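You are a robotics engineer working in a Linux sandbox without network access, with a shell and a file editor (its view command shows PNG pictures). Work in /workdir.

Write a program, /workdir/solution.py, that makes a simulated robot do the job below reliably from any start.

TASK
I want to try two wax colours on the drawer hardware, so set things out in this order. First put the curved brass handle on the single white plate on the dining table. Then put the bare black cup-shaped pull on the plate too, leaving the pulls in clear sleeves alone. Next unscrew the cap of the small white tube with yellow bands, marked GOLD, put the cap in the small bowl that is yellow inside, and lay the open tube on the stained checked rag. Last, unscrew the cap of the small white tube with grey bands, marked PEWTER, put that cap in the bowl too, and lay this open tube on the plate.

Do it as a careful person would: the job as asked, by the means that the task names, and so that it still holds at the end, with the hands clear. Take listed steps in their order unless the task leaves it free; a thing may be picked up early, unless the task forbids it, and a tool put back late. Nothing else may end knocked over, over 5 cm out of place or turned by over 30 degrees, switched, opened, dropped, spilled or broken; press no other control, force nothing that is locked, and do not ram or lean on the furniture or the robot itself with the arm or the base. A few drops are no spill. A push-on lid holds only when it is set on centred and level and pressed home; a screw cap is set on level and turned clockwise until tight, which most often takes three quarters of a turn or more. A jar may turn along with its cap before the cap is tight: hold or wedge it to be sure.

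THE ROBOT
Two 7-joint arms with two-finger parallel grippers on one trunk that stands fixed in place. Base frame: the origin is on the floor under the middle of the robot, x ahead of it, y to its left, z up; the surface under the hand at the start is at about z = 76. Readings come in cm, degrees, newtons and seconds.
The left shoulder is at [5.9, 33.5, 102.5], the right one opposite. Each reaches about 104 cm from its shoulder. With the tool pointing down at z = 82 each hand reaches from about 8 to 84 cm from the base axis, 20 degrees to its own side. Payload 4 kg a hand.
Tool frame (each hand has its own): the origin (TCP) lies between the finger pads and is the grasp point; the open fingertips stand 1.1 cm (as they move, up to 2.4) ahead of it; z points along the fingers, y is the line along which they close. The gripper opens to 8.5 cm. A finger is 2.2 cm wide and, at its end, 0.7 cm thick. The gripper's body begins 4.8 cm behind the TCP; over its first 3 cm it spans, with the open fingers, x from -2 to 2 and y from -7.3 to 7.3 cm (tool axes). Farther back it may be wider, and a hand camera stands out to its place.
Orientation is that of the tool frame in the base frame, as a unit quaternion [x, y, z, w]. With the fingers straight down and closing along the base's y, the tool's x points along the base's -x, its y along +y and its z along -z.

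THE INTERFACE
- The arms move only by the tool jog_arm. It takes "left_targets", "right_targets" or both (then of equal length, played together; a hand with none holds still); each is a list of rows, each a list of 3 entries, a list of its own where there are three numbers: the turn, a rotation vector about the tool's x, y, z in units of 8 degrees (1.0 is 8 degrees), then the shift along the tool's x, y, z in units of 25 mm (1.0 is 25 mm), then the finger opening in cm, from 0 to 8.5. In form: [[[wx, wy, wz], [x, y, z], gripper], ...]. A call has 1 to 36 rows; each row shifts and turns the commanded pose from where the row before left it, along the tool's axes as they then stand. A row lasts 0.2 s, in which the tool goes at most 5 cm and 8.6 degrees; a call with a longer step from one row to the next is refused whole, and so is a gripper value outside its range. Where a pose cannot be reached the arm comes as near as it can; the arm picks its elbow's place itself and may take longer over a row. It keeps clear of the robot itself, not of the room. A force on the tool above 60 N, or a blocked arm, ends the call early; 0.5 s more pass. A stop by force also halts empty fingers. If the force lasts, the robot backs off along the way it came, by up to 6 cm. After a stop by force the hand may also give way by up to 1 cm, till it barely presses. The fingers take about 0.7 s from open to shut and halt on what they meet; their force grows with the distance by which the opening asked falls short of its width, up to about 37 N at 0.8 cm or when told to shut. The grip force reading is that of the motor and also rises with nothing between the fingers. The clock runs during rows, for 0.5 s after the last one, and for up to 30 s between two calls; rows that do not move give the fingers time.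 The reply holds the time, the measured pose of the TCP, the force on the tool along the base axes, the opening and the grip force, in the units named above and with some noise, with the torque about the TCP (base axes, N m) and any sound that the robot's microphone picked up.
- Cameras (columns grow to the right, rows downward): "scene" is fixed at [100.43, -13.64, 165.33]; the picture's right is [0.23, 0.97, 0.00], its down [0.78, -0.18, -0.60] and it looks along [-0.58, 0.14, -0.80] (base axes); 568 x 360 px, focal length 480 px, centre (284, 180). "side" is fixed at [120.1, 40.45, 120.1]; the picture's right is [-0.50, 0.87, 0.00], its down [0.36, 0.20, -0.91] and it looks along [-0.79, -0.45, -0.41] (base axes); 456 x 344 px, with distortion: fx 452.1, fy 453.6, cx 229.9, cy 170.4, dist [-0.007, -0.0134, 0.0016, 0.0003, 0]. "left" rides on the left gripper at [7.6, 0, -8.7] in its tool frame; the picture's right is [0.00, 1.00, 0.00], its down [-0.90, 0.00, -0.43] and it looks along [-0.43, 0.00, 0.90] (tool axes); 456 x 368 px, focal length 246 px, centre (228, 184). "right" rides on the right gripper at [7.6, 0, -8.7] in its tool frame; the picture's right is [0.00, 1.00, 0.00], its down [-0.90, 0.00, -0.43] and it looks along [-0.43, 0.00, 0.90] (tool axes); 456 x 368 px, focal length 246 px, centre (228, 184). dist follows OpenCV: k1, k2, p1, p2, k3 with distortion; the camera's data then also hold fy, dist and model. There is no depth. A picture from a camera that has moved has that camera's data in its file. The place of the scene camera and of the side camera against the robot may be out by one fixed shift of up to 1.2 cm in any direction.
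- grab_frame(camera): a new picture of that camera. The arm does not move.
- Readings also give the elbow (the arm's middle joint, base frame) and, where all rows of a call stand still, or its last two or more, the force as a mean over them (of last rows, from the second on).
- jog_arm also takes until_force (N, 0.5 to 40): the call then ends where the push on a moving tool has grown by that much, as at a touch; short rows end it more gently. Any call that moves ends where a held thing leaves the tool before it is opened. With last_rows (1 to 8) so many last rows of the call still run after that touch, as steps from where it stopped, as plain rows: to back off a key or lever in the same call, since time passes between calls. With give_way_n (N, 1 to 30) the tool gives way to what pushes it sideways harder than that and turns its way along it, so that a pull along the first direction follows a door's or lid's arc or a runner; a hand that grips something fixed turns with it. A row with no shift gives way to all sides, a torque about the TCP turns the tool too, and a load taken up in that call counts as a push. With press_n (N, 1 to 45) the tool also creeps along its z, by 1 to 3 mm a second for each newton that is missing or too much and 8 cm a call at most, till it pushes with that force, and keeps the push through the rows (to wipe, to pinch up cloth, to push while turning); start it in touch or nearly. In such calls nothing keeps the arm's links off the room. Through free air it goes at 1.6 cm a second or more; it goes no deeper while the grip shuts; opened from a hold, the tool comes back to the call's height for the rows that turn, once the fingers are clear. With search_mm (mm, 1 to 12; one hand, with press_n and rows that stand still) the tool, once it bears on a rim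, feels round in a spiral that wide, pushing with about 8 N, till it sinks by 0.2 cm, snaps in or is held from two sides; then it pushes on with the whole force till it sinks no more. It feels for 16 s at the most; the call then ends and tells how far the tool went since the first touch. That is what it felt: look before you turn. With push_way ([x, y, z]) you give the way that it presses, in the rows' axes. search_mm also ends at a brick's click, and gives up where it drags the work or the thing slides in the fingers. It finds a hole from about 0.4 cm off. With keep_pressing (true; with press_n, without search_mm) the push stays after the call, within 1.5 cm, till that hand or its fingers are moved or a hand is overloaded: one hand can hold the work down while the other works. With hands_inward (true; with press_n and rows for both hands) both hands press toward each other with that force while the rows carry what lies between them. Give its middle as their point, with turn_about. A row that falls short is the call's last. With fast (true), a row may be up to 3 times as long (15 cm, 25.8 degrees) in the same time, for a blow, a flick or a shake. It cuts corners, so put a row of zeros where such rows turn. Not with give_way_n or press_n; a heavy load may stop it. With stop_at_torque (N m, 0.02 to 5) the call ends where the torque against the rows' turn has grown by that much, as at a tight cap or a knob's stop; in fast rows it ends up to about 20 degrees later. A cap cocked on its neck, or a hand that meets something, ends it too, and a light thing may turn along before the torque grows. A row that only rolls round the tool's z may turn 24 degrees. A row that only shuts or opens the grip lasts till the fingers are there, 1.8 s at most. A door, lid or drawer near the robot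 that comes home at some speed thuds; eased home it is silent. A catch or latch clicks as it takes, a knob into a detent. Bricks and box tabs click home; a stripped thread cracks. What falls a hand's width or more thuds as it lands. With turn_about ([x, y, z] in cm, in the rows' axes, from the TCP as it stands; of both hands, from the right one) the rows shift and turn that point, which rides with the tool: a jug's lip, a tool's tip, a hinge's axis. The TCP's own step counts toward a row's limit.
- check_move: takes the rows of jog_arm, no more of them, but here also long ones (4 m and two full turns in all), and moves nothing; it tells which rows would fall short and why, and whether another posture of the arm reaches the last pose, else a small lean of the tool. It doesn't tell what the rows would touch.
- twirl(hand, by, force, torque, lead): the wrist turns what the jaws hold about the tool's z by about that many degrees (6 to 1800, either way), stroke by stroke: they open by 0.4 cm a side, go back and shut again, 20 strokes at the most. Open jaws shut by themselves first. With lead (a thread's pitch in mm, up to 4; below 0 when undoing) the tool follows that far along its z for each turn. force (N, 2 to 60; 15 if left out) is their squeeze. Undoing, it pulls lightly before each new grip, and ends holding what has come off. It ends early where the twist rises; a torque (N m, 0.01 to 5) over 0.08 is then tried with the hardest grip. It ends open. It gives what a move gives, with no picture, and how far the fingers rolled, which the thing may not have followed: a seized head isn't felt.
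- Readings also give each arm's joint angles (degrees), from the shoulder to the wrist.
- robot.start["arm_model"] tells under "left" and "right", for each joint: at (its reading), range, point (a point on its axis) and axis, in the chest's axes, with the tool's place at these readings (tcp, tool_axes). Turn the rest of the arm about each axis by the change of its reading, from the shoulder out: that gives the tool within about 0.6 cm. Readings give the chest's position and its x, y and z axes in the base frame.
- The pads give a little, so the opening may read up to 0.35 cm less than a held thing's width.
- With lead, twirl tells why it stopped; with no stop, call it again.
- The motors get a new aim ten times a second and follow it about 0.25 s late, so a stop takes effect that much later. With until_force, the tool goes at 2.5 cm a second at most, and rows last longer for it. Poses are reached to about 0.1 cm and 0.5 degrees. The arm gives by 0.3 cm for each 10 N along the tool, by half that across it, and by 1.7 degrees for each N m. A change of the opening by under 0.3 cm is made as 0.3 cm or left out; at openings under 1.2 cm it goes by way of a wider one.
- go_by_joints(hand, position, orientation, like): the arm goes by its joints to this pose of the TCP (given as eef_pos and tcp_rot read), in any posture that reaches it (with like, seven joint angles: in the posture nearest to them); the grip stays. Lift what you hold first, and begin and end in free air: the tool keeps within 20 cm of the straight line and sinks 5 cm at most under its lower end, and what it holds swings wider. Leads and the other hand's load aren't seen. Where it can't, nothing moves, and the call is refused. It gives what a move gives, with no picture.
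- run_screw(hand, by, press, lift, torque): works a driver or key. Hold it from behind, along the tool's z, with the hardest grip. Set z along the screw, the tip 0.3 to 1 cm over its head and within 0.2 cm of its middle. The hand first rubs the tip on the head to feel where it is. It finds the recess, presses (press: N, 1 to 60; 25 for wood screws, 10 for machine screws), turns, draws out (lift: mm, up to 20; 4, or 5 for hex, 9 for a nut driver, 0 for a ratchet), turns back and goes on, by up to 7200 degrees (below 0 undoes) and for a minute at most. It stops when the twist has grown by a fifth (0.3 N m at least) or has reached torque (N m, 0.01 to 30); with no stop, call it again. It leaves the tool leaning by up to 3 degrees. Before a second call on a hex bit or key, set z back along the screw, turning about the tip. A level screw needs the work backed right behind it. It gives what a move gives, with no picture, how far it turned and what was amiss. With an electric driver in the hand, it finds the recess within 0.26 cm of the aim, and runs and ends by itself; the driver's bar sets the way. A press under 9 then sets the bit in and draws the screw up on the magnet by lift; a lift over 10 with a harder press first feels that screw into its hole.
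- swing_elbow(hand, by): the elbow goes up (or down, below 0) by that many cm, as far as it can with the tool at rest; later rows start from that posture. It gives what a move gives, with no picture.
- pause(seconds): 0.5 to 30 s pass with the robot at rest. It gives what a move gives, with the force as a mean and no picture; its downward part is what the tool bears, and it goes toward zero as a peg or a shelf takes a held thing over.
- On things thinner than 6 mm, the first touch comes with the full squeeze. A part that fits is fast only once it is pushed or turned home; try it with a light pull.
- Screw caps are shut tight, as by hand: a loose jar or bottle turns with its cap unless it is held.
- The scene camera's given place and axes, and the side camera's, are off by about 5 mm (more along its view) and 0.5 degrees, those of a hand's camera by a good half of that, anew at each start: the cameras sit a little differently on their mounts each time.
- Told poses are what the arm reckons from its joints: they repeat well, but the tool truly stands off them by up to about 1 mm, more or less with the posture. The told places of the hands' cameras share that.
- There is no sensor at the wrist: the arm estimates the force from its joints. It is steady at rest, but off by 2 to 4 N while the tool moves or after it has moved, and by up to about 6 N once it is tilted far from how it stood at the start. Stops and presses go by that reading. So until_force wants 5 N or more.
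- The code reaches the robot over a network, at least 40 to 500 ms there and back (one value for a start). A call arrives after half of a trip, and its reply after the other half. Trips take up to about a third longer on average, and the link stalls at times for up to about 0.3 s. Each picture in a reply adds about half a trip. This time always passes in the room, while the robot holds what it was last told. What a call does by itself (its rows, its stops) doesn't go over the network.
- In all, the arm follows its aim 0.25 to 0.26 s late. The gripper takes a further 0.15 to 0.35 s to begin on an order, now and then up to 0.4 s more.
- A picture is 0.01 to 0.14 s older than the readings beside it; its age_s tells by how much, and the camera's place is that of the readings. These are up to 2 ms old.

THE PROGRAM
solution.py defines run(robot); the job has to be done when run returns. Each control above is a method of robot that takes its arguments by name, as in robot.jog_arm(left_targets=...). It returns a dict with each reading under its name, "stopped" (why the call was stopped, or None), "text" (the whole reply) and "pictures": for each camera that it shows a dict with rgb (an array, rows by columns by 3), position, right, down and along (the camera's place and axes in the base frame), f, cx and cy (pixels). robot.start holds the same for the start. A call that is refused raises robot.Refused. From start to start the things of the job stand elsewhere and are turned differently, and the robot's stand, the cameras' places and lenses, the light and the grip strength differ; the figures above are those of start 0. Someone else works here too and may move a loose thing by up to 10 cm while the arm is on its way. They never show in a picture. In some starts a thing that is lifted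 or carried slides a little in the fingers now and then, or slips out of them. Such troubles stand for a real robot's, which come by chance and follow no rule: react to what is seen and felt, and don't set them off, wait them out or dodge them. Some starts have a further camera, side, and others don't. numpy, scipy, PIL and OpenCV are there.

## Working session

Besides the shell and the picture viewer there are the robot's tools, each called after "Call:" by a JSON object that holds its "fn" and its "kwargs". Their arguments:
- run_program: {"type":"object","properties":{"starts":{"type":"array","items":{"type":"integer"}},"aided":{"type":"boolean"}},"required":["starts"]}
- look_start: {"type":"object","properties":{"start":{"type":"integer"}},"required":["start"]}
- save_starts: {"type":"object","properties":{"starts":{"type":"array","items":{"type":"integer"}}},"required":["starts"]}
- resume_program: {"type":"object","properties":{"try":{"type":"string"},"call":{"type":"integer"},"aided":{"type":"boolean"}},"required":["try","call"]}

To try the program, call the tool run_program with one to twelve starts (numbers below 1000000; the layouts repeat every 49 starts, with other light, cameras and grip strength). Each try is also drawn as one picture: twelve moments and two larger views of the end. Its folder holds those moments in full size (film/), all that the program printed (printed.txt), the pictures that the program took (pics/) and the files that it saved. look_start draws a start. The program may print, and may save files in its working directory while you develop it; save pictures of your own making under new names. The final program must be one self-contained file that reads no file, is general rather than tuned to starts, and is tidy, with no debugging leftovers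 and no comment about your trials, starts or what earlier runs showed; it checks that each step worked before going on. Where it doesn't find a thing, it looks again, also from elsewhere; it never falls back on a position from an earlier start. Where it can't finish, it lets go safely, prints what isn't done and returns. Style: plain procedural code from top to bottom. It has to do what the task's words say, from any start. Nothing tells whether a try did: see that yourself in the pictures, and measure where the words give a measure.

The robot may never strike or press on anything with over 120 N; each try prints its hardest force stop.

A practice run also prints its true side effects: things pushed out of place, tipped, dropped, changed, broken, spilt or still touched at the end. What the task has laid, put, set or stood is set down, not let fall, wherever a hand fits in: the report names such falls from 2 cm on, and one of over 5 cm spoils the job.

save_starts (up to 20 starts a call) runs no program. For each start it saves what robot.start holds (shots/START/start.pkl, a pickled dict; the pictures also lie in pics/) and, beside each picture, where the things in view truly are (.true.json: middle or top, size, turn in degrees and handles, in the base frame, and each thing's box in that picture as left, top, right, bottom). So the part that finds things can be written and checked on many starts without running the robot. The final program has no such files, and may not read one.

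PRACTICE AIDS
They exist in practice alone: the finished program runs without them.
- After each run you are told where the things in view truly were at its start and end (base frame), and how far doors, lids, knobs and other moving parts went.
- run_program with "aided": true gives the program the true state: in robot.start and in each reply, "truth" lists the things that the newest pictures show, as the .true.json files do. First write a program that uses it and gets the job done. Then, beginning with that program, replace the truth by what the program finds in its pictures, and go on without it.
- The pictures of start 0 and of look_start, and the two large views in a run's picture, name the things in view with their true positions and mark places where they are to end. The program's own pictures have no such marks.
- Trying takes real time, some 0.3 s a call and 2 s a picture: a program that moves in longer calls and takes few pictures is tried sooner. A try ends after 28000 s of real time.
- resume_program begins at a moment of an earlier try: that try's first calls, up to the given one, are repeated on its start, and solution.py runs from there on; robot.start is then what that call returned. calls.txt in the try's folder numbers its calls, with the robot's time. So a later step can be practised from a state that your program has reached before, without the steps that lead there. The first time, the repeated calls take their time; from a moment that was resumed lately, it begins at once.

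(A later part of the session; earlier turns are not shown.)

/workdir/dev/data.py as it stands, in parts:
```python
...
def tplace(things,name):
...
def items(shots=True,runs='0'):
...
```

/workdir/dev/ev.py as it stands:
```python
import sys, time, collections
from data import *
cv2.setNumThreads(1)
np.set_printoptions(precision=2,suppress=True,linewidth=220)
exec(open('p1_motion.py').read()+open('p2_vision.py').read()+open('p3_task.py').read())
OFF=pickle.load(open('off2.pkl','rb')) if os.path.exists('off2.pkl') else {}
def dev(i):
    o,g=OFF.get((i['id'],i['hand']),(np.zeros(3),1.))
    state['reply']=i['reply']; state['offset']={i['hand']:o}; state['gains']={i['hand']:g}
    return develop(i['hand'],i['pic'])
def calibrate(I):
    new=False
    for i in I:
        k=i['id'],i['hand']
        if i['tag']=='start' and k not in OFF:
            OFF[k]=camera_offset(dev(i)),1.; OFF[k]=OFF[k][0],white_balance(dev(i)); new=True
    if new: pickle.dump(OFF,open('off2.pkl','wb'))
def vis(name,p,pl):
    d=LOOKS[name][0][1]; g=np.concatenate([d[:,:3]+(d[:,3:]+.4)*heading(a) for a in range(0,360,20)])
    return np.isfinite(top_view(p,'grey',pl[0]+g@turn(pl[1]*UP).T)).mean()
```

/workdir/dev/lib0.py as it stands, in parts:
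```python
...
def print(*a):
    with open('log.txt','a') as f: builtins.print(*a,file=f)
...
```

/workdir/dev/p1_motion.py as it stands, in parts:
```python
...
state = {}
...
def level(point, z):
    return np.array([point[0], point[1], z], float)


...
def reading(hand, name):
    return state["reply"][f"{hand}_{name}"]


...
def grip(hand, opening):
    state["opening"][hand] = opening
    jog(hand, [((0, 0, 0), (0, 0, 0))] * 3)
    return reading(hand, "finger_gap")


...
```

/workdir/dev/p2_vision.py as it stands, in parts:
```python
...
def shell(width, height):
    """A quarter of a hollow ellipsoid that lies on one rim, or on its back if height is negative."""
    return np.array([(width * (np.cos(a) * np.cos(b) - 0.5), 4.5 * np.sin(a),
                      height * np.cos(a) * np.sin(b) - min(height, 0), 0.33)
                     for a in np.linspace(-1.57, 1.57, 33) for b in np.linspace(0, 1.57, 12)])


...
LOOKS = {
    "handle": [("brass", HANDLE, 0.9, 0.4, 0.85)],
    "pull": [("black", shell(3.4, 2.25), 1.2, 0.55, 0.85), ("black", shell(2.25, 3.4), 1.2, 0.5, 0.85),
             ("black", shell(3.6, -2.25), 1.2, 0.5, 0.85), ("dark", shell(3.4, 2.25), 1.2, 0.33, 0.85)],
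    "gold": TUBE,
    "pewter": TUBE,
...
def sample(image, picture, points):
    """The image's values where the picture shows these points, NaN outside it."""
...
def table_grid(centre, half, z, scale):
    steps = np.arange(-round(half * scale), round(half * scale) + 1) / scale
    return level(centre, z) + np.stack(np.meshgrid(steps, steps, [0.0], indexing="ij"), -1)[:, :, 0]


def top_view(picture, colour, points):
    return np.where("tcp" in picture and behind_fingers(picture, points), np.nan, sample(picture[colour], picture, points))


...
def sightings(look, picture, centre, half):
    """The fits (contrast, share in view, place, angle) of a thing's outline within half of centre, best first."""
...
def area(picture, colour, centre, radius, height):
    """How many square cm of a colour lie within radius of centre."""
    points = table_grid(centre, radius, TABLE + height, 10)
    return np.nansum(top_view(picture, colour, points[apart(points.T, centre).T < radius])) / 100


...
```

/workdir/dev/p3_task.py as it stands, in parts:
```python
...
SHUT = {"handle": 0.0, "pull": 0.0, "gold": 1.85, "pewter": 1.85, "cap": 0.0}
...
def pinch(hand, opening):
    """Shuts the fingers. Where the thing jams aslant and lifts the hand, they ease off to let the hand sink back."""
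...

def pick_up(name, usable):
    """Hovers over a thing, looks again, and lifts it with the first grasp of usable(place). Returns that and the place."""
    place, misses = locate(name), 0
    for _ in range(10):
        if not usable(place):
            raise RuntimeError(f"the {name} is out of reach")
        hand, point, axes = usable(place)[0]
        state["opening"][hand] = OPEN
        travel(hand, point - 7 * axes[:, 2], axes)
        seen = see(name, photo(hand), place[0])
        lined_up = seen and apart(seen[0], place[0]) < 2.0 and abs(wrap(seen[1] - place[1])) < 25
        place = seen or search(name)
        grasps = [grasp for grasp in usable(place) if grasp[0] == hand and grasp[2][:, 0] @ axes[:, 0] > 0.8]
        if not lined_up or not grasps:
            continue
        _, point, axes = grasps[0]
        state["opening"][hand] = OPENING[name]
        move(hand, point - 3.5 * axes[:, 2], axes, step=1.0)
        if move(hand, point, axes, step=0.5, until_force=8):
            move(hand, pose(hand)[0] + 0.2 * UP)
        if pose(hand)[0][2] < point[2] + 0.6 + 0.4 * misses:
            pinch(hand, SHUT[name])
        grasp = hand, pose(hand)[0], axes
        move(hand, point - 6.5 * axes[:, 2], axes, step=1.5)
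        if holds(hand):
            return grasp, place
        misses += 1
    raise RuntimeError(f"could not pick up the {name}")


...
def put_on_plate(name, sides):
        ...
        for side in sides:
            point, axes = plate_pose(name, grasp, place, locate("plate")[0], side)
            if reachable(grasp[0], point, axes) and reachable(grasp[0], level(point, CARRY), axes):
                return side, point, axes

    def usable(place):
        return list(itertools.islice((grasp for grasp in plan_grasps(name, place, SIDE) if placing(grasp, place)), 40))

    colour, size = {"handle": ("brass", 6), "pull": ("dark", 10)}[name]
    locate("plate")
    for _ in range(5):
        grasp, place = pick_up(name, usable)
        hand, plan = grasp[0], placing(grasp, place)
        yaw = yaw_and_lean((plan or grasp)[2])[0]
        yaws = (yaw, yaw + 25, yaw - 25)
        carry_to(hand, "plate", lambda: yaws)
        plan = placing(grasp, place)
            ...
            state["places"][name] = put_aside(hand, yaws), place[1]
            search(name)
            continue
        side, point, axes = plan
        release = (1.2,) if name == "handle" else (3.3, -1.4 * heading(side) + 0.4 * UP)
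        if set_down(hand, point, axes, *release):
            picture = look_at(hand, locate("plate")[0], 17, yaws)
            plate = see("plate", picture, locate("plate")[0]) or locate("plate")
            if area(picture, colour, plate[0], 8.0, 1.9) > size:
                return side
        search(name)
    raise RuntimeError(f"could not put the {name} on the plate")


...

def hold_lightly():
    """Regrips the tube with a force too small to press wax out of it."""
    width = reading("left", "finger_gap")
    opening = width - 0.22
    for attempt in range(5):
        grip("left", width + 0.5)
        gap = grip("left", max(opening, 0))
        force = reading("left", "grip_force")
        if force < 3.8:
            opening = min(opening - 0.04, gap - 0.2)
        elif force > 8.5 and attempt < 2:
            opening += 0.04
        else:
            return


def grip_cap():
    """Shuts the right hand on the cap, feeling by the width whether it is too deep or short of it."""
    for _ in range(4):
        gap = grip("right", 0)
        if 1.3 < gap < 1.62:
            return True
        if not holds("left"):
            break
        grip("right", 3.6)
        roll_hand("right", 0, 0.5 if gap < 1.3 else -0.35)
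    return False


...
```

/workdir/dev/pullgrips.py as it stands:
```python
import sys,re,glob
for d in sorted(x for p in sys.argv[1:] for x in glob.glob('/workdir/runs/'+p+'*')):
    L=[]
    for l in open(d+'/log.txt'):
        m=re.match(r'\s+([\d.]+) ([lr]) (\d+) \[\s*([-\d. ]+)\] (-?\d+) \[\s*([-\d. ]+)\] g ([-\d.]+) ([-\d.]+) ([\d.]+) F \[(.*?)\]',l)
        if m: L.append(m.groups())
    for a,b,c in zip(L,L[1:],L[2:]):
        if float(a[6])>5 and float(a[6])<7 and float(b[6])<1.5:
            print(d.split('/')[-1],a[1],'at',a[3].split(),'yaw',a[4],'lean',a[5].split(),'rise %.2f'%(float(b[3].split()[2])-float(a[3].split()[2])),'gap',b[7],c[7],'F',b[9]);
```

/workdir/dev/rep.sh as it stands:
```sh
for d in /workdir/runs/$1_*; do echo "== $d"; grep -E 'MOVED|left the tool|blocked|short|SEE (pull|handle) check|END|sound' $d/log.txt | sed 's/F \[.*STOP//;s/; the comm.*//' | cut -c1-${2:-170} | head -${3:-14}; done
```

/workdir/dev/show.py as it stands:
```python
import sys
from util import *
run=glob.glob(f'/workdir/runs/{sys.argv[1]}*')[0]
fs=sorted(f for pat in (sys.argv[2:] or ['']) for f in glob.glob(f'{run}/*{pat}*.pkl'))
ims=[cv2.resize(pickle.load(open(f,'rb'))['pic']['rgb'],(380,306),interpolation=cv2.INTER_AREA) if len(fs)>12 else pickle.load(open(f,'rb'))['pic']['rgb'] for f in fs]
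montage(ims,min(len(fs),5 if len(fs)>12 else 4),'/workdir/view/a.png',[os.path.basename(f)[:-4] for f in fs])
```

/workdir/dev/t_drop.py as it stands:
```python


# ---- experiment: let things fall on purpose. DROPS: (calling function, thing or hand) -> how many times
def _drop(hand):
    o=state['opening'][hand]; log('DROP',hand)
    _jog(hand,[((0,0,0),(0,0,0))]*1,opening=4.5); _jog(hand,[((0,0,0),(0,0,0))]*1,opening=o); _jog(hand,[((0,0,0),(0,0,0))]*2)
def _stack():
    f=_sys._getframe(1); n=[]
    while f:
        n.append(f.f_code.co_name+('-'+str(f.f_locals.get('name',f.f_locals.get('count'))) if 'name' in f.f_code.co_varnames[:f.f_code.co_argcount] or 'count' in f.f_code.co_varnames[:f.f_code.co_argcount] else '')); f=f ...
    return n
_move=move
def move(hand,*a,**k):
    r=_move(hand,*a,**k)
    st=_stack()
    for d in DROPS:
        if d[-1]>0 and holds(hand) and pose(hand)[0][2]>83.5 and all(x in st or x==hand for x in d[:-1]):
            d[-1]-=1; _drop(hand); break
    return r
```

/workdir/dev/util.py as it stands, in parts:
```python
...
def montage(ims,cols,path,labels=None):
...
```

Call:
{"fn": "run_program", "kwargs": {"starts": [209,36,129,59], "aided": true}}

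```text
start 209: the program ran to its end; ended at 433 s after 190 calls; force stops 0; side effects: none; picture: runs/026_start209/film.png
truly, at the start (base frame, cm): curved brass handle middle [57.1, 7.2, 76.5], turned -158.0 degrees; tea plate middle [34.8, 2.4, 77.0], turned -99.0 degrees; cup pull middle [76.3, -7.2, 77.1], turned 158.0 degrees; gold wax tube middle [46.6, -13.6, 76.7], turned 110.0 degrees; small bowl middle [35.2, -47.7, 78.3], turned 70.0 degrees; checked rag middle [42.9, 23.0, 76.3], its own corners [[37.8, 31.7, 76.8], [35.5, 21.0, 76.3], [52.8, 15.3, 76.1], [53.7, 19.9, 76.6]], 100% lying open; pewter wax tube middle [45.3, -24.0, 76.7], turned 120.0 degrees; wrapped cup pull middle [62.2, -25.4, 77.2], turned 100.0 degrees; tube cap middle [48.5, -22.1, 77.2], turned 120.0 degrees; pull sleeve middle [61.9, -24.3, 77.0], its own corners [[65.4, -16.6, 76.8], [56.2, -17.8, 76.4], [59.2, -32.1, 77.0], [67.3, -30.7, 77.0]], 92% lying open; empty sleeve middle [56.0, -42.8, 76.1], its own corners [[52.7, -51.2, 76.2], [61.9, -49.5, 76.3], [59.2, -34.8, 76.1], [50.2, -36.4, 76.3]], 100% lying open; tube cap middle [50.1, -12.3, 77.2], turned 110.0 degrees; pull sleeve middle [73.2, -40.0, 77.0], its own corners [[65.3, -37.2, 76.8], [67.3, -46.4, 76.4], [81.3, -42.1, 77.0], [79.2, -34.2, 77.1]], 92% lying open; wrapped cup pull middle [74.3, -39.7, 77.2], turned -165.0 degrees; pull sleeve middle [62.7, -6.8, 77.0], its own corners [[55.8, -11.7, 76.9], [64.4, -15.3, 76.4], [69.0, -1.4, 77.0], [61.2, 1.4, 77.0]], 93% lying open; wrapped cup pull middle [63.0, -5.7, 77.2], turned -110.0 degrees
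truly, at the end (base frame, cm): curved brass handle middle [39.4, 2.2, 78.0], turned 90.0 degrees; tea plate middle [34.8, 2.4, 77.0], turned -99.0 degrees; cup pull middle [32.9, 1.9, 78.5], turned -89.0 degrees; gold wax tube middle [46.6, -13.6, 76.7], turned 110.0 degrees; small bowl middle [35.2, -47.7, 78.3], turned 70.0 degrees; checked rag middle [42.9, 23.0, 76.3], its own corners [[37.8, 31.7, 76.8], [35.5, 21.0, 76.3], [52.8, 15.3, 76.1], [53.7, 19.9, 76.6]], 100% lying open; pewter wax tube middle [45.3, -24.0, 76.7], turned 120.0 degrees; tube cap middle [48.5, -22.1, 77.2], turned 120.0 degrees; empty sleeve middle [56.0, -42.8, 76.1], its own corners [[52.7, -51.2, 76.2], [61.9, -49.5, 76.3], [59.2, -34.8, 76.1], [50.2, -36.4, 76.3]], 100% lying open; wrapped cup pull middle [62.2, -25.4, 77.2], turned 100.0 degrees; pull sleeve middle [61.9, -24.3, 77.0], its own corners [[65.4, -16.6, 76.8], [56.2, -17.8, 76.4], [59.2, -32.1, 77.0], [67.3, -30.7, 77.0]], 92% lying open; tube cap middle [50.1, -12.3, 77.2], turned 110.0 degrees; pull sleeve middle [73.2, -40.0, 77.0], its own corners [[65.3, -37.2, 76.8], [67.3, -46.4, 76.4], [81.3, -42.1, 77.0], [79.2, -34.2, 77.1]], 92% lying open; wrapped cup pull middle [74.3, -39.7, 77.2], turned -165.0 degrees; pull sleeve middle [62.4, -6.7, 77.0], its own corners [[55.6, -11.3, 76.3], [64.0, -15.0, 77.9], [69.0, -1.6, 77.0], [61.0, 1.4, 76.4]], 92% lying open; wrapped cup pull middle [63.0, -6.3, 77.2], turned -112.0 degrees
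Stopped: could not pick up the pull. Not done: pull on the plate, GOLD cap in the bowl, open GOLD tube on the rag, PEWTER cap in the bowl, open PEWTER tube on the plate.

start 36: the program ran to its end; ended at 497 s after 238 calls; force stops 0; side effects: none; picture: runs/026_start36/film.png
truly, at the start (base frame, cm): curved brass handle middle [74.0, -1.5, 76.5], turned 73.0 degrees; tea plate middle [37.7, 1.2, 77.0], turned 1.0 degrees; cup pull middle [64.7, 12.4, 77.1], turned 78.0 degrees; gold wax tube middle [46.6, -13.6, 76.7], turned 110.0 degrees; small bowl middle [40.9, -48.1, 78.3], turned -9.0 degrees; checked rag middle [42.9, 23.0, 76.3], its own corners [[37.8, 31.7, 76.8], [35.5, 21.0, 76.3], [52.8, 15.3, 76.1], [53.7, 19.9, 76.6]], 100% lying open; pewter wax tube middle [45.3, -24.0, 76.7], turned 120.0 degrees; tube cap middle [50.1, -12.3, 77.2], turned 110.0 degrees; tube cap middle [48.5, -22.1, 77.2], turned 120.0 degrees; pull sleeve middle [61.9, -24.3, 77.0], its own corners [[65.4, -16.6, 76.8], [56.2, -17.8, 76.4], [59.2, -32.1, 77.0], [67.3, -30.7, 77.0]], 92% lying open; wrapped cup pull middle [62.2, -25.4, 77.2], turned 100.0 degrees; pull sleeve middle [62.7, -6.8, 77.0], its own corners [[55.8, -11.7, 76.9], [64.4, -15.3, 76.4], [69.0, -1.4, 77.0], [61.2, 1.4, 77.0]], 93% lying open; wrapped cup pull middle [63.0, -5.7, 77.2], turned -110.0 degrees; machine screw middle [75.2, 9.5, 76.4], turned 37.0 degrees; screw bag middle [75.8, 9.1, 76.4], its own corners [[79.0, 8.6, 76.2], [77.1, 12.1, 76.2], [72.8, 9.5, 76.5], [74.4, 6.4, 76.5]], 98% lying open; empty sleeve middle [56.0, -42.8, 76.1], its own corners [[52.7, -51.2, 76.2], [61.9, -49.5, 76.3], [59.2, -34.8, 76.1], [50.2, -36.4, 76.3]], 100% lying open
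truly, at the end (base frame, cm): curved brass handle middle [42.5, 1.5, 78.0], turned 90.0 degrees; tea plate middle [37.7, 1.2, 77.0], turned 2.0 degrees; cup pull middle [35.1, 1.6, 78.6], turned -94.0 degrees; gold wax tube middle [48.5, -8.4, 76.7], turned -97.0 degrees; small bowl middle [40.9, -48.1, 78.3], turned -9.0 degrees; checked rag middle [42.9, 23.0, 76.3], its own corners [[37.8, 31.7, 76.8], [35.5, 21.0, 76.3], [52.8, 15.3, 76.1], [53.7, 19.9, 76.6]], 100% lying open; pewter wax tube middle [45.3, -24.0, 76.7], turned 120.0 degrees; tube cap middle [48.5, -22.1, 77.2], turned 120.0 degrees; empty sleeve middle [56.0, -42.8, 76.1], its own corners [[52.7, -51.2, 76.2], [61.9, -49.5, 76.3], [59.2, -34.8, 76.1], [50.2, -36.4, 76.3]], 100% lying open; wrapped cup pull middle [62.2, -25.4, 77.2], turned 100.0 degrees; pull sleeve middle [61.9, -24.3, 77.0], its own corners [[65.4, -16.6, 76.8], [56.2, -17.8, 76.4], [59.2, -32.1, 77.0], [67.3, -30.7, 77.0]], 92% lying open; tube cap middle [23.3, -16.1, 76.7], turned -137.0 degrees; pull sleeve middle [73.2, -40.0, 77.0], its own corners [[65.3, -37.2, 76.8], [67.3, -46.4, 76.4], [81.3, -42.1, 77.0], [79.2, -34.2, 77.1]], 92% lying open; wrapped cup pull middle [74.3, -39.7, 77.2], turned -165.0 degrees; pull sleeve middle [62.7, -6.8, 76.7], its own corners [[55.8, -11.7, 76.6], [64.4, -15.3, 76.4], [69.4, -1.6, 76.2], [61.4, 1.4, 77.2]], 96% lying open; machine screw middle [69.7, -58.1, 76.3], turned -20.0 degrees
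Stopped: the cap is nowhere to be seen. Not done: GOLD cap in the bowl, open GOLD tube on the rag, PEWTER cap in the bowl, open PEWTER tube on the plate.

start 129: the program ran to its end; ended at 324 s after 152 calls; force stops 0; side effects: none; picture: runs/026_start129/film.png
truly, at the start (base frame, cm): curved brass handle middle [69.4, 9.5, 76.5], turned 179.0 degrees; tea plate middle [45.0, 8.0, 77.0], turned -90.0 degrees; cup pull middle [81.7, 3.1, 77.1], turned 35.0 degrees; gold wax tube middle [51.6, -8.6, 76.7], turned 110.0 degrees; small bowl middle [40.0, -38.3, 78.3], turned 157.0 degrees; checked rag middle [47.9, 28.0, 76.3], its own corners [[42.8, 36.7, 76.8], [40.5, 26.0, 76.3], [57.8, 20.3, 76.1], [58.7, 24.9, 76.6]], 100% lying open; pewter wax tube middle [50.3, -19.0, 76.7], turned 120.0 degrees; tube cap middle [53.5, -17.1, 77.2], turned 120.0 degrees; tube cap middle [55.1, -7.3, 77.2], turned 110.0 degrees; pull sleeve middle [66.9, -19.3, 77.0], its own corners [[70.4, -11.6, 76.8], [61.2, -12.8, 76.4], [64.2, -27.1, 77.0], [72.3, -25.7, 77.0]], 92% lying open; wrapped cup pull middle [67.2, -20.4, 77.2], turned 100.0 degrees; empty sleeve middle [61.0, -37.8, 76.1], its own corners [[57.7, -46.2, 76.2], [66.9, -44.5, 76.3], [64.2, -29.8, 76.1], [55.2, -31.4, 76.3]], 100% lying open; pull sleeve middle [67.7, -1.8, 77.0], its own corners [[60.8, -6.7, 76.9], [69.4, -10.3, 76.4], [74.0, 3.6, 77.0], [66.2, 6.4, 77.0]], 93% lying open; wrapped cup pull middle [68.0, -0.7, 77.2], turned -110.0 degrees; pull sleeve middle [78.2, -35.0, 77.0], its own corners [[70.3, -32.2, 76.8], [72.3, -41.4, 76.4], [86.3, -37.1, 77.0], [84.2, -29.2, 77.1]], 92% lying open; wrapped cup pull middle [79.3, -34.7, 77.2], turned -165.0 degrees
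truly, at the end (base frame, cm): curved brass handle middle [50.2, 7.9, 78.1], turned 90.0 degrees; tea plate middle [45.0, 7.9, 77.0], turned -90.0 degrees; cup pull middle [67.9, -3.5, 78.1], turned 41.0 degrees; gold wax tube middle [51.6, -8.6, 76.7], turned 110.0 degrees; small bowl middle [40.0, -38.3, 78.3], turned 157.0 degrees; checked rag middle [47.9, 28.0, 76.3], its own corners [[42.8, 36.7, 76.8], [40.5, 26.0, 76.3], [57.8, 20.3, 76.1], [58.7, 24.9, 76.6]], 100% lying open; pewter wax tube middle [50.3, -19.0, 76.7], turned 120.0 degrees; empty sleeve middle [61.0, -37.8, 76.1], its own corners [[57.7, -46.2, 76.2], [66.9, -44.5, 76.3], [64.2, -29.8, 76.1], [55.2, -31.4, 76.3]], 100% lying open; tube cap middle [53.5, -17.1, 77.2], turned 120.0 degrees; wrapped cup pull middle [67.2, -20.4, 77.2], turned 100.0 degrees; pull sleeve middle [66.9, -19.3, 77.0], its own corners [[70.4, -11.6, 76.8], [61.2, -12.8, 76.4], [64.2, -27.1, 77.0], [72.3, -25.7, 77.0]], 92% lying open; tube cap middle [55.1, -7.3, 77.2], turned 110.0 degrees; pull sleeve middle [78.2, -35.0, 77.0], its own corners [[70.3, -32.2, 76.8], [72.3, -41.4, 76.4], [86.3, -37.1, 77.0], [84.2, -29.2, 77.1]], 92% lying open; wrapped cup pull middle [79.3, -34.7, 77.2], turned -165.0 degrees
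Stopped: the pull is nowhere to be seen. Not done: pull on the plate, GOLD cap in the bowl, open GOLD tube on the rag, PEWTER cap in the bowl, open PEWTER tube on the plate.

start 59: the program ran to its end; ended at 147 s after 84 calls; force stops 0; side effects: brass handle on the floor; brass handle was dropped, not set down; picture: runs/026_start59/film.png
truly, at the start (base frame, cm): curved brass handle middle [63.5, 31.7, 76.5], turned 31.0 degrees; tea plate middle [43.3, 8.5, 77.0], turned -84.0 degrees; cup pull middle [72.2, 21.1, 77.1], turned -171.0 degrees; gold wax tube middle [46.6, -8.6, 76.7], turned 110.0 degrees; small bowl middle [30.3, -20.4, 78.3], turned 22.0 degrees; checked rag middle [42.9, 28.0, 76.3], its own corners [[37.8, 36.7, 76.8], [35.5, 26.0, 76.3], [52.7, 20.3, 76.1], [53.7, 24.9, 76.6]], 100% lying open; pewter wax tube middle [45.3, -19.0, 76.7], turned 120.0 degrees; tube cap middle [50.1, -7.3, 77.2], turned 110.0 degrees; tube cap middle [48.6, -17.1, 77.2], turned 120.0 degrees; pull sleeve middle [62.7, -1.8, 77.0], its own corners [[55.8, -6.7, 76.9], [64.4, -10.2, 76.4], [69.0, 3.6, 77.0], [61.2, 6.5, 77.0]], 93% lying open; wrapped cup pull middle [63.0, -0.7, 77.2], turned -110.0 degrees; pull sleeve middle [62.0, -19.3, 77.0], its own corners [[65.4, -11.6, 76.8], [56.2, -12.8, 76.4], [59.2, -27.1, 77.0], [67.3, -25.7, 77.0]], 92% lying open; wrapped cup pull middle [62.2, -20.4, 77.2], turned 100.0 degrees
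truly, at the end (base frame, cm): curved brass handle middle [77.0, 66.9, 0.5], turned 140.0 degrees; tea plate middle [43.3, 8.5, 77.0], turned -84.0 degrees; cup pull middle [72.2, 21.1, 77.1], turned -171.0 degrees; gold wax tube middle [46.6, -8.6, 76.7], turned 110.0 degrees; small bowl middle [30.3, -20.4, 78.3], turned 22.0 degrees; checked rag middle [42.9, 28.0, 76.3], its own corners [[37.8, 36.7, 76.8], [35.5, 26.0, 76.3], [52.7, 20.3, 76.1], [53.7, 24.9, 76.6]], 100% lying open; pewter wax tube middle [45.3, -19.0, 76.7], turned 120.0 degrees; empty sleeve middle [56.0, -37.8, 76.1], its own corners [[52.7, -46.1, 76.2], [61.9, -44.5, 76.3], [59.2, -29.8, 76.1], [50.2, -31.4, 76.3]], 100% lying open; tube cap middle [48.6, -17.1, 77.2], turned 120.0 degrees; wrapped cup pull middle [62.2, -20.4, 77.2], turned 100.0 degrees; pull sleeve middle [62.0, -19.3, 77.0], its own corners [[65.4, -11.6, 76.8], [56.2, -12.8, 76.4], [59.2, -27.1, 77.0], [67.3, -25.7, 77.0]], 92% lying open; tube cap middle [50.1, -7.3, 77.2], turned 110.0 degrees; pull sleeve middle [73.3, -35.0, 77.0], its own corners [[65.3, -32.2, 76.8], [67.3, -41.3, 76.4], [81.3, -37.1, 77.0], [79.2, -29.1, 77.1]], 92% lying open; wrapped cup pull middle [74.4, -34.6, 77.2], turned -165.0 degrees; machine screw middle [69.7, -53.1, 76.3], turned -20.0 degrees; machine screw middle [69.8, -56.4, 76.3], turned 8.0 degrees
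Stopped: the handle is nowhere to be seen. Not done: handle on the plate, pull on the plate, GOLD cap in the bowl, open GOLD tube on the rag, PEWTER cap in the bowl, open PEWTER tube on the plate.
```

```bash
cd /workdir/runs; for s in 209 129 36; do echo == $s; grep -E "^(SEE (pull|handle|cap)|DROP|AREA (dark|brass)|SET_DOWN)" 026_start$s/log.txt | sed 's/array//; s/  */ /g' | uniq | cut -c1-90 | head -28; done; echo == 59; grep -B3 -A6 DROP 026_start59/log.txt | cut -c1-150 | head -12; sed -n 8,16p 026_start59/calls.txt
```

```text
== 209
SEE handle (([57.3 , 5.81]), 290) true ([57.1, 7.2, 76.5], -158.0, 0)
SEE handle (([57.5 , 5.81]), 292) true ([57.1, 7.2, 76.5], -158.0, 0)
DROP left
SEE handle None true ([61.1, -1.4, 76.5], -166.0, 180)
SEE handle (([60.7, 0.1]), 104) true ([61.1, -1.4, 76.5], -166.0, 180)
SEE handle (([60.6, 0.1]), 104) true ([61.1, -1.4, 76.5], -166.0, 180)
SET_DOWN left True
AREA brass 11.0
SEE pull None true ([76.3, -7.2, 77.1], 158.0, 0)
SEE pull (([76.2, -7.1]), 246) true ([76.3, -7.2, 77.1], 158.0, 0)
SEE pull (([76.2, -7.2]), 248) true ([76.3, -7.2, 77.1], 158.0, 0)
DROP right
SEE pull (([77. , -3.3]), 246) true ([77.0, -3.2, 77.1], 154.0, 0)
SEE pull (([76.9, -3.1]), 244) true ([77.0, -3.2, 77.1], 154.0, 0)
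DROP right
SEE pull (([74.5, -6.3]), 74) true ([74.5, -6.5, 76.8], 169.0, 159)
SEE pull (([74.3, -6.2]), 78) true ([74.5, -6.5, 76.8], 169.0, 159)
DROP right
SEE pull (([74.5, -5.3]), 30) true ([74.3, -5.3, 76.8], 126.0, 159)
SEE pull (([75. , -5.8]), 42) true ([74.3, -5.3, 76.8], 126.0, 159)
SET_DOWN left True
AREA dark 9.4
SEE pull None true ([32.9, 1.9, 78.5], -89.0, 90)
SEE pull (([32.7, 2.1]), 180) true ([32.9, 1.9, 78.5], -89.0, 90)
SEE pull None true ([32.9, 1.9, 78.5], -89.0, 90)
SEE pull (([33. , 2.3]), 178) true ([32.9, 1.9, 78.5], -89.0, 90)
SEE pull None true ([32.9, 1.9, 78.5], -89.0, 90)
SEE pull (([32.9, 2.3]), 178) true ([32.9, 1.9, 78.5], -89.0, 90)
== 129
SEE handle None true ([69.4, 9.5, 76.5], 179.0, 0)
SEE handle (([69.7, 8.3]), 270) true ([69.4, 9.5, 76.5], 179.0, 0)
SEE handle (([69.9, 8.3]), 270) true ([69.4, 9.5, 76.5], 179.0, 0)
DROP left
SEE handle (([69. , 6.4]), 102) true ([69.1, 4.7, 76.5], -168.0, 180)
SET_DOWN left True
AREA brass 12.1
SEE pull None true ([81.7, 3.1, 77.1], 35.0, 0)
SEE pull (([81.6, 3.1]), 126) true ([81.7, 3.1, 77.1], 35.0, 0)
SEE pull (([81.7, 3.2]), 126) true ([81.7, 3.1, 77.1], 35.0, 0)
DROP right
SEE pull (([83.9, -2. ]), 118) true ([83.9, -2.1, 77.1], 27.0, 0)
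DROP right
SEE pull (([83.2, -6.7]), 120) true ([83.0, -7.3, 77.1], 39.0, 0)
SEE pull (([83. , -7.2]), 128) true ([83.0, -7.3, 77.1], 39.0, 0)
DROP right
SEE pull (([80. , -4.2]), 328) true ([79.2, -4.5, 76.8], 43.0, 159)
SEE pull (([79.1, -4.8]), 318) true ([79.2, -4.5, 76.8], 43.0, 159)
SET_DOWN right False
SEE pull None true ([67.9, -3.5, 78.1], 41.0, 93)
== 36
SEE handle None true ([74.0, -1.5, 76.5], 73.0, 0)
SEE handle (([72.6, -1.2]), 162) true ([74.0, -1.5, 76.5], 73.0, 0)
SEE handle (([72.5, -1.1]), 164) true ([74.0, -1.5, 76.5], 73.0, 0)
DROP right
SEE handle (([69.6, -1.9]), -2) true ([68.1, -1.9, 76.5], 88.0, 180)
SEE handle (([69.5, -2. ]), -4) true ([68.1, -1.9, 76.5], 88.0, 180)
SET_DOWN right True
AREA brass 10.8
SEE pull None true ([64.7, 12.4, 77.1], 78.0, 0)
SEE pull (([65.1, 12.8]), 168) true ([64.7, 12.4, 77.1], 78.0, 0)
SEE pull (([64.9, 12.8]), 168) true ([64.7, 12.4, 77.1], 78.0, 0)
DROP left
SEE pull (([61.6, 13.7]), 348) true ([61.3, 13.8, 76.8], 72.0, 159)
SEE pull (([61.5, 14.2]), 340) true ([61.3, 13.8, 76.8], 72.0, 159)
DROP left
SEE pull (([62.6, 13.7]), 106) true ([62.9, 12.9, 76.8], 21.0, 159)
SEE pull (([62.3, 12.8]), 294) true ([62.9, 12.9, 76.8], 21.0, 159)
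DROP left
SEE pull (([62.2, 9.8]), 108) true ([62.6, 9.1, 76.8], 24.0, 159)
SEE pull (([62.4, 8.9]), 300) true ([62.6, 9.1, 76.8], 24.0, 159)
SET_DOWN left False
SEE pull (([53.8, 3.5]), 120) true ([54.3, 3.1, 76.8], 35.0, 159)
SEE pull (([54.6, 3.2]), 304) true ([54.3, 3.1, 76.8], 35.0, 159)
SET_DOWN right True
AREA dark 23.9
DROP right
SEE cap None true ([48.5, -22.1, 77.2], 120.0, 83) ([23.3, -16.1, 76.7], -137.0, 91)
SEE cap None true ([48.5, -22.1, 77.2], 120.0, 83)
== 59
   13.7 l 8 [62.69 32.93 78.45] 30 [ 0. -0.] g 3.0 3.0 0.1 F [0.4, 0.6, 0.2] q [  4.  51. 148.] e 129 
   15.7 l 3 [62.68 32.93 78.48] 30 [ 0. -0.] g 0.0 0.96 36.9 F [-0.1, 0.4, 2.2] q [  4.  51. 148.] e 129 
   18.2 l 5 [62.73 32.83 84.9 ] 30 [-0.  0.] g 0.0 0.96 36.8 F [0.5, -0.6, -2.9] q [  4.  59. 147.] e 132 
DROP left
   25.3 l 1 [62.68 32.9  85.5 ] 30 [ 0. -0.] g 8.5 8.48 0.1 F [0.3, -0.4, -0.2] q [  3.  59. 148.] e 132 
PIC 8 pickup-handle left
SIGHTINGS brass
SEE handle None true ([77.0, 66.9, 0.5], 140.0, 0)
PIC 9 search-handle scene
SIGHTINGS brass 0.35/0.65@92.4,8.8,322 0.16/1.00@19.6,-17.9,192 0.15/1.00@29.2,-13.6,38
8 19.7 s jog_arm
9 21.3 s jog_arm
10 22.4 s jog_arm
11 25.3 s jog_arm
12 25.5 s grab_frame
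13 25.9 s grab_frame
14 29.1 s jog_arm
15 31.6 s jog_arm
16 31.9 s grab_frame
```

```bash
cd /workdir/runs; python3 ../dev/pullgrips.py 026 | tr -d "',"; for s in 129 36; do grep -B14 "SET_DOWN .* False" 026_start$s/log.txt | grep "^  " | cut -c1-135; echo; done; cd ../dev; ls ../runs/026_start36 | grep pickup-pull | tr '\n' ' '; python3 show.py 026_start36 pickup-pull
```

```text
026_start129 r at [80.89 2.67 78.76] yaw -144 lean [19. 14.] rise 0.00 gap 1.04 1.04 F 0.6 -0.5 1.0
026_start129 r at [83.05 -2.41 78.78] yaw -152 lean [21. 11.] rise 0.30 gap 1.08 1.08 F 1.1 -0.6 3.7
026_start129 r at [82.37 -7.58 78.75] yaw -142 lean [16. 12.] rise 0.01 gap 1.04 1.04 F 0.0 -1.0 0.6
026_start129 r at [78.66 -5.28 78.65] yaw -132 lean [11. 12.] rise 1.31 gap 1.12 0.76 F -2.7 -1.1 8.5
026_start209 r at [75.78 -7.03 78.67] yaw 158 lean [11. -4.] rise 0.02 gap 1.09 1.09 F 0.8 0.2 2.0
026_start209 r at [76.4 -2.88 78.73] yaw 154 lean [15. -7.] rise 0.38 gap 1.09 1.09 F 0.9 0.7 5.3
026_start209 r at [73.93 -6.06 78.51] yaw 168 lean [8. -2.] rise 1.42 gap 0.88 0.68 F -2.7 -1.9 14.9
026_start209 l at [74.62 -5.31 78.77] yaw -48 lean [11. -12.] rise 0.94 gap 1.21 0.83 F -0.3 -0.3 8.5
026_start36 l at [64.83 12.82 78.48] yaw -102 lean [-0. -0.] rise 0.60 gap 1.04 1.04 F -0.1 0.0 -0.1
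026_start36 l at [61.53 14.21 78.4] yaw -110 lean [0. 0.] rise 1.19 gap 1.21 0.77 F -2.2 0.7 18.4
026_start36 l at [62.35 12.79 78.53] yaw -156 lean [0. 0.] rise 0.92 gap 1.04 0.8 F -3.1 0.6 10.2
026_start36 l at [62.42 8.97 78.49] yaw -150 lean [0. 0.] rise 1.14 gap 1.28 0.77 F -2.6 1.7 16.3
026_start36 r at [54.56 3.14 78.44] yaw -146 lean [-0. -0.] rise 1.12 gap 1.0 0.8 F -1.3 -0.9 9.8
  132.8 r 3 [78.75 -5.26 79.96] -132 [11. 12.] g 0.0 1.12 22.4 F [-2.7, -1.1, 8.5] q [18. 64. 25.] e 115 STOP stopped in row 3 (right h
  134.4 r 4 [77.49 -6.68 84.14] -132 [11. 11.] g 0.0 0.76 21.7 F [-0.4, -0.4, -0.7] q [18. 65. 24.] e 119 
  135.4 r 1 [77.51 -6.61 84.5 ] -132 [11. 11.] g 0.0 0.76 21.5 F [0.7, 0.3, -1.0] q [18. 66. 24.] e 119 
  137.4 r 11 [60.77 -1.43 85.83] -119 [5. 6.] g 0.0 0.0 17.7 F [0.8, -0.7, 0.7] q [21. 58. 18.] e 129 STOP stopped in row 6 (right hand
  139.2 r 5 [44.12  3.77 86.99] -107 [ 0. -0.] g 0.0 0.0 17.8 F [1.1, -0.1, -0.2] q [21. 60. 13.] e 134 
  141.6 r 5 [ 45.21 -12.23  86.97] -132 [-0.  0.] g 8.5 8.51 0.0 F [0.4, -0.9, 0.3] q [15. 49.  7.] e 138 
  143.3 r 2 [43.8  -8.57 84.44] -132 [-0.  0.] g 8.5 8.51 0.1 F [1.0, -0.6, -0.5] q [16. 46.  1.] e 137 
  145.4 r 6 [43.76 -8.52 81.48] -132 [-0.  0.] g 8.5 8.51 0.3 F [0.9, 0.4, 0.7] q [18. 42. -0.] e 136 
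  146.6 r 2 [43.77 -8.49 84.51] -132 [ 0. -0.] g 8.5 8.51 0.1 F [0.4, 0.7, -1.3] q [16. 46.  0.] e 137 

  154.2 l 4 [62.3   8.95 81.88] -150 [ 0. -0.] g 5.6 5.59 0.0 F [0.3, 0.3, 1.2] q [  9.  62. -58.] e 128 
  156.4 l 7 [62.42  8.97 78.49] -150 [0. 0.] g 5.6 5.59 0.0 F [-0.4, 0.3, 1.5] q [  9.  58. -59.] e 126 
  158.8 l 3 [62.54  8.91 79.63] -150 [0. 1.] g 0.0 1.28 33.8 F [-2.6, 1.7, 16.3] q [  9.  60. -59.] e 126 
  160.5 l 4 [62.36  8.91 83.9 ] -150 [-0. -0.] g 0.0 0.77 33.0 F [-1.4, 0.3, -0.8] q [  9.  64. -58.] e 128 
  161.6 l 1 [62.31  8.97 84.54] -150 [-0. -0.] g 0.0 0.77 32.7 F [1.2, 0.7, -0.3] q [  9.  65. -58.] e 128 
  163.5 l 12 [50.07  7.2  85.71] 165 [ 0. -0.] g 0.0 0.0 34.4 F [-1.7, -0.7, -0.4] q [ 17.  54. -29.] e 135 STOP stopped in row 6 (left
  165.7 l 7 [36.19  5.04 87.02] 115 [ 0. -0.] g 0.0 0.0 34.2 F [-1.4, -1.5, 2.4] q [25. 49. -1.] e 139 
  168.7 l 8 [35.33  0.8  84.5 ] 90 [-35.   0.] g 0.0 0.0 34.4 F [0.0, -1.1, 2.4] q [15. 81. 34.] e 123 
  170.6 l 5 [35.34  0.85 82.36] 90 [-35.   0.] g 0.0 0.0 34.1 F [-0.5, -1.6, 0.6] q [16. 79. 34.] e 122 
  171.9 l 2 [35.33  0.95 84.63] 90 [-35.   0.] g 0.0 0.0 35.0 F [0.7, -0.9, 0.4] q [15. 81. 34.] e 124 

p20_pickup-pull_left.pkl p21_pickup-pull_left.pkl p22_pickup-pull_left.pkl p23_pickup-pull_left.pkl p24_pickup-pull_left.pkl p25_pickup-pull_left.pkl p26_pickup-pull_left.pkl p27_pickup-pull_left.pkl p28_pickup-pull_left.pkl p32_pickup-pull_right.pkl p33_pickup-pull_right.pkl 
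```

View /workdir/view/a.png

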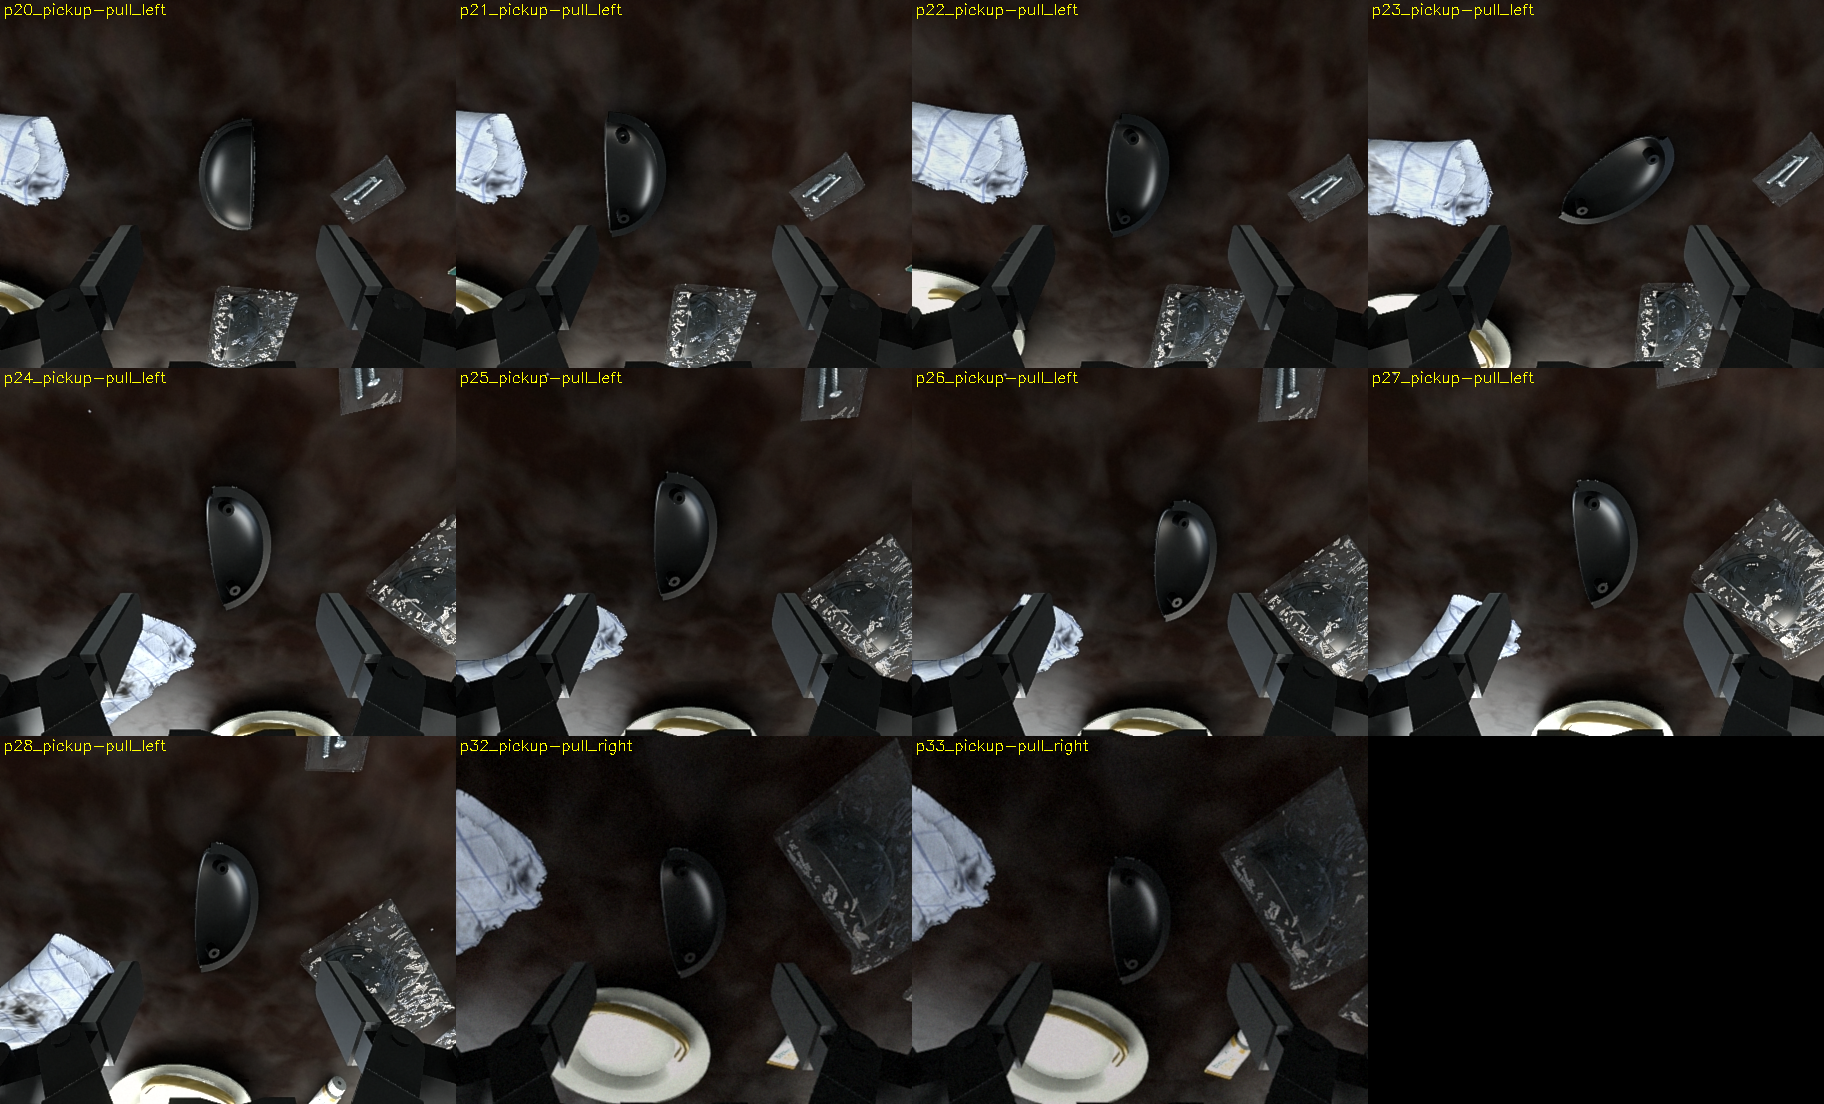

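```bash
cd /workdir/dev; cat > v4.py <<'E'
from ev import *
I=items(); calibrate(I)
ims=[]
for i in I:
    if i['id']=='026_start129' and i['tag']=='search-pull':
        pl=tplace(i['things'],'pull'); p=dev(i)
        if pl and pl[0][0]<70 and vis('pull',p,pl)>.95:
            g=table_grid(pl[0],11,78,12); ims.append(np.uint8(np.nan_to_num(np.dstack([sample(np.float32(p['rgb'][...,c]),p,g) for c in range(3)]))))
ims=ims[:6]
for i in I:
    if i['id']=='026_start36' and i['tag']=='search-cap':
        p=dev(i); g=table_grid((25,-16.1),11,76.8,12); v=top_view(p,'grey',g)
        if np.isfinite(v[90:140,110:150]).all() and len(ims)<12:
            ims.append(np.uint8(np.nan_to_num(np.dstack([sample(np.float32(p['rgb'][...,c]),p,g) for c in range(3)]))))
            print([(round(s[0],2),round(s[1],2),s[2][:2].round(1).tolist(),round(area(p,'white',s[2],2.2,.8),1)) for s in sightings(LOOKS['cap'][0],p,level((25,-16),76),5)[:1]])
montage(ims,6,'/workdir/view/a.png')
E
python3 v4.py | sed 's/np.float..//g'
```

```text
[((0.23), (1.0), [23.3, -16.0], (7.3))]
[((0.8), (1.0), [23.1, -16.0], (2.7))]
[((0.57), (1.0), [23.2, -16.0], (3.9))]
[((0.07), (1.0), [21.0, -12.5], (10.6))]
```

View /workdir/view/a.png

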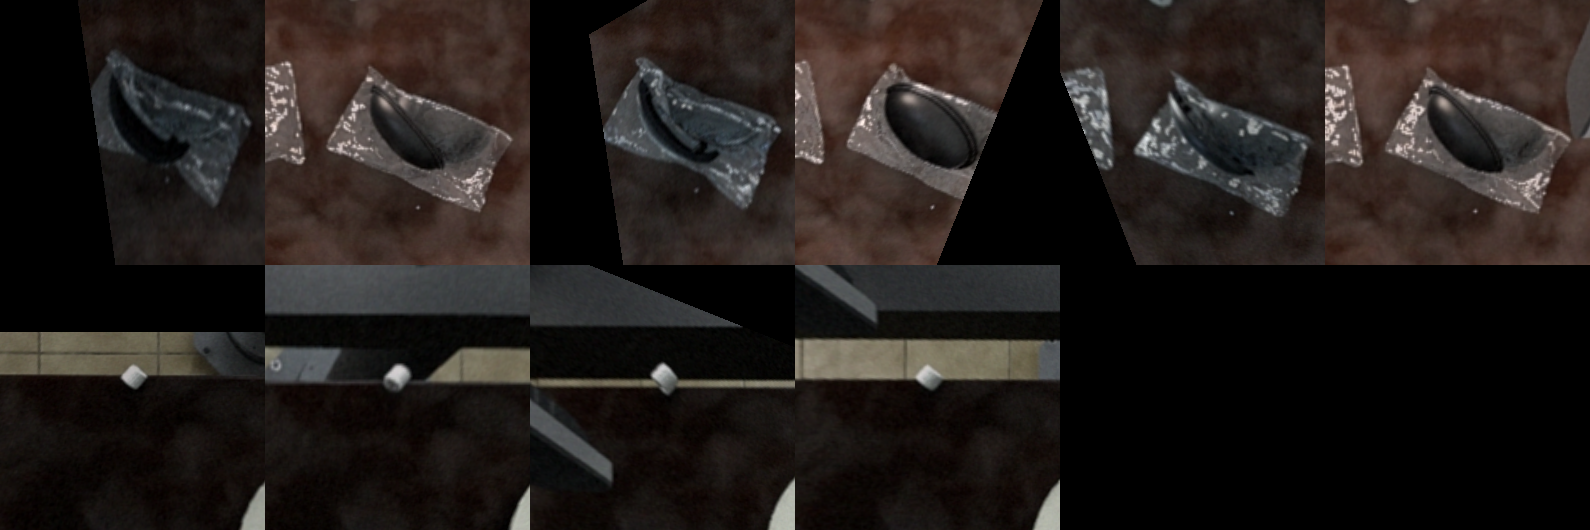

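```bash
cd /workdir/dev; python3 - <<'E'
s=open('p3_task.py').read()
old=s[s.index('def hold_lightly('):s.index('def grip_cap(')]
s=s.replace(old,'')
s=s.replace('def pick_up(name, usable):','''def hold_lightly(hand, width):
    """Grips a tube of about this width with a force too small to press wax out of it."""
    opening = width - 0.22
    for attempt in range(6):
        grip(hand, width + 0.5)
        gap = grip(hand, max(opening, 0))
        force = reading(hand, "grip_force")
        if force < 3.8:
            opening = min(opening - 0.04, gap - 0.2)
        elif force > 8.5 and attempt < 3:
            opening += 0.04
        else:
            return


def pick_up(name, usable):''')
s=s.replace('            hold_lightly()\n','            hold_lightly("left", reading("left", "finger_gap"))\n')
s=s.replace('''            pinch(hand, SHUT[name])
''','''            if state["strokes"].get(name, 0) >= 3:
                hold_lightly(hand, 2.5)
            else:
                pinch(hand, SHUT[name])
''')
s=s.replace('"pull": ("dark", 10)','"pull": ("dark", 6)').replace('''colour, size = {"handle": ("brass", 6), "pull": ("dark", 6)}[name]''','''colour = {"handle": "brass", "pull": "dark"}[name]''').replace('8.0, 1.9) > size','8.0, 1.9) > 6')
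open('p3_task.py','w').write(s)
s=open('p2_vision.py').read()
s=s.replace('''("black", shell(3.6, -2.25), 1.2, 0.5, 0.85), ("dark", shell(3.4, 2.25), 1.2, 0.33, 0.85)],''','''("dark", shell(3.4, 2.25), 1.2, 0.33, 0.85), ("dark", shell(2.25, 3.4), 1.2, 0.25, 0.85)],''')
s=s.replace('''lies on one rim, or on its back if height is negative."""
    return np.array([(width * (np.cos(a) * np.cos(b) - 0.5), 4.5 * np.sin(a),
                      height * np.cos(a) * np.sin(b) - min(height, 0), 0.33)''','''lies on one of its rims."""
    return np.array([(width * (np.cos(a) * np.cos(b) - 0.5), 4.5 * np.sin(a), height * np.cos(a) * np.sin(b), 0.33)''')
open('p2_vision.py','w').write(s)
E
grep -h -B4 "SEE pull (.*159)" ../runs/026*/log.txt | grep -A1 "^PIC" | grep SIGHT | cut -d' ' -f3 | cut -c1-4 | sort | tr '\n' ' '
cat > t_drop1.py <<'E'
DROPS=[]
_open_tube=open_tube
def open_tube(name):
    _open_tube(name)
    _drop('left')
    if name=='pewter': _drop('right')
E
cat p1_motion.py p2_vision.py p3_task.py dev_log.py t_drop.py t_drop1.py > ../solution.py
```

```text
0.46 0.47 0.49 0.57 0.58 0.60 0.63 0.63 0.65 0.66 0.68 0.68 0.69 0.73 0.74 0.79 0.85 
```

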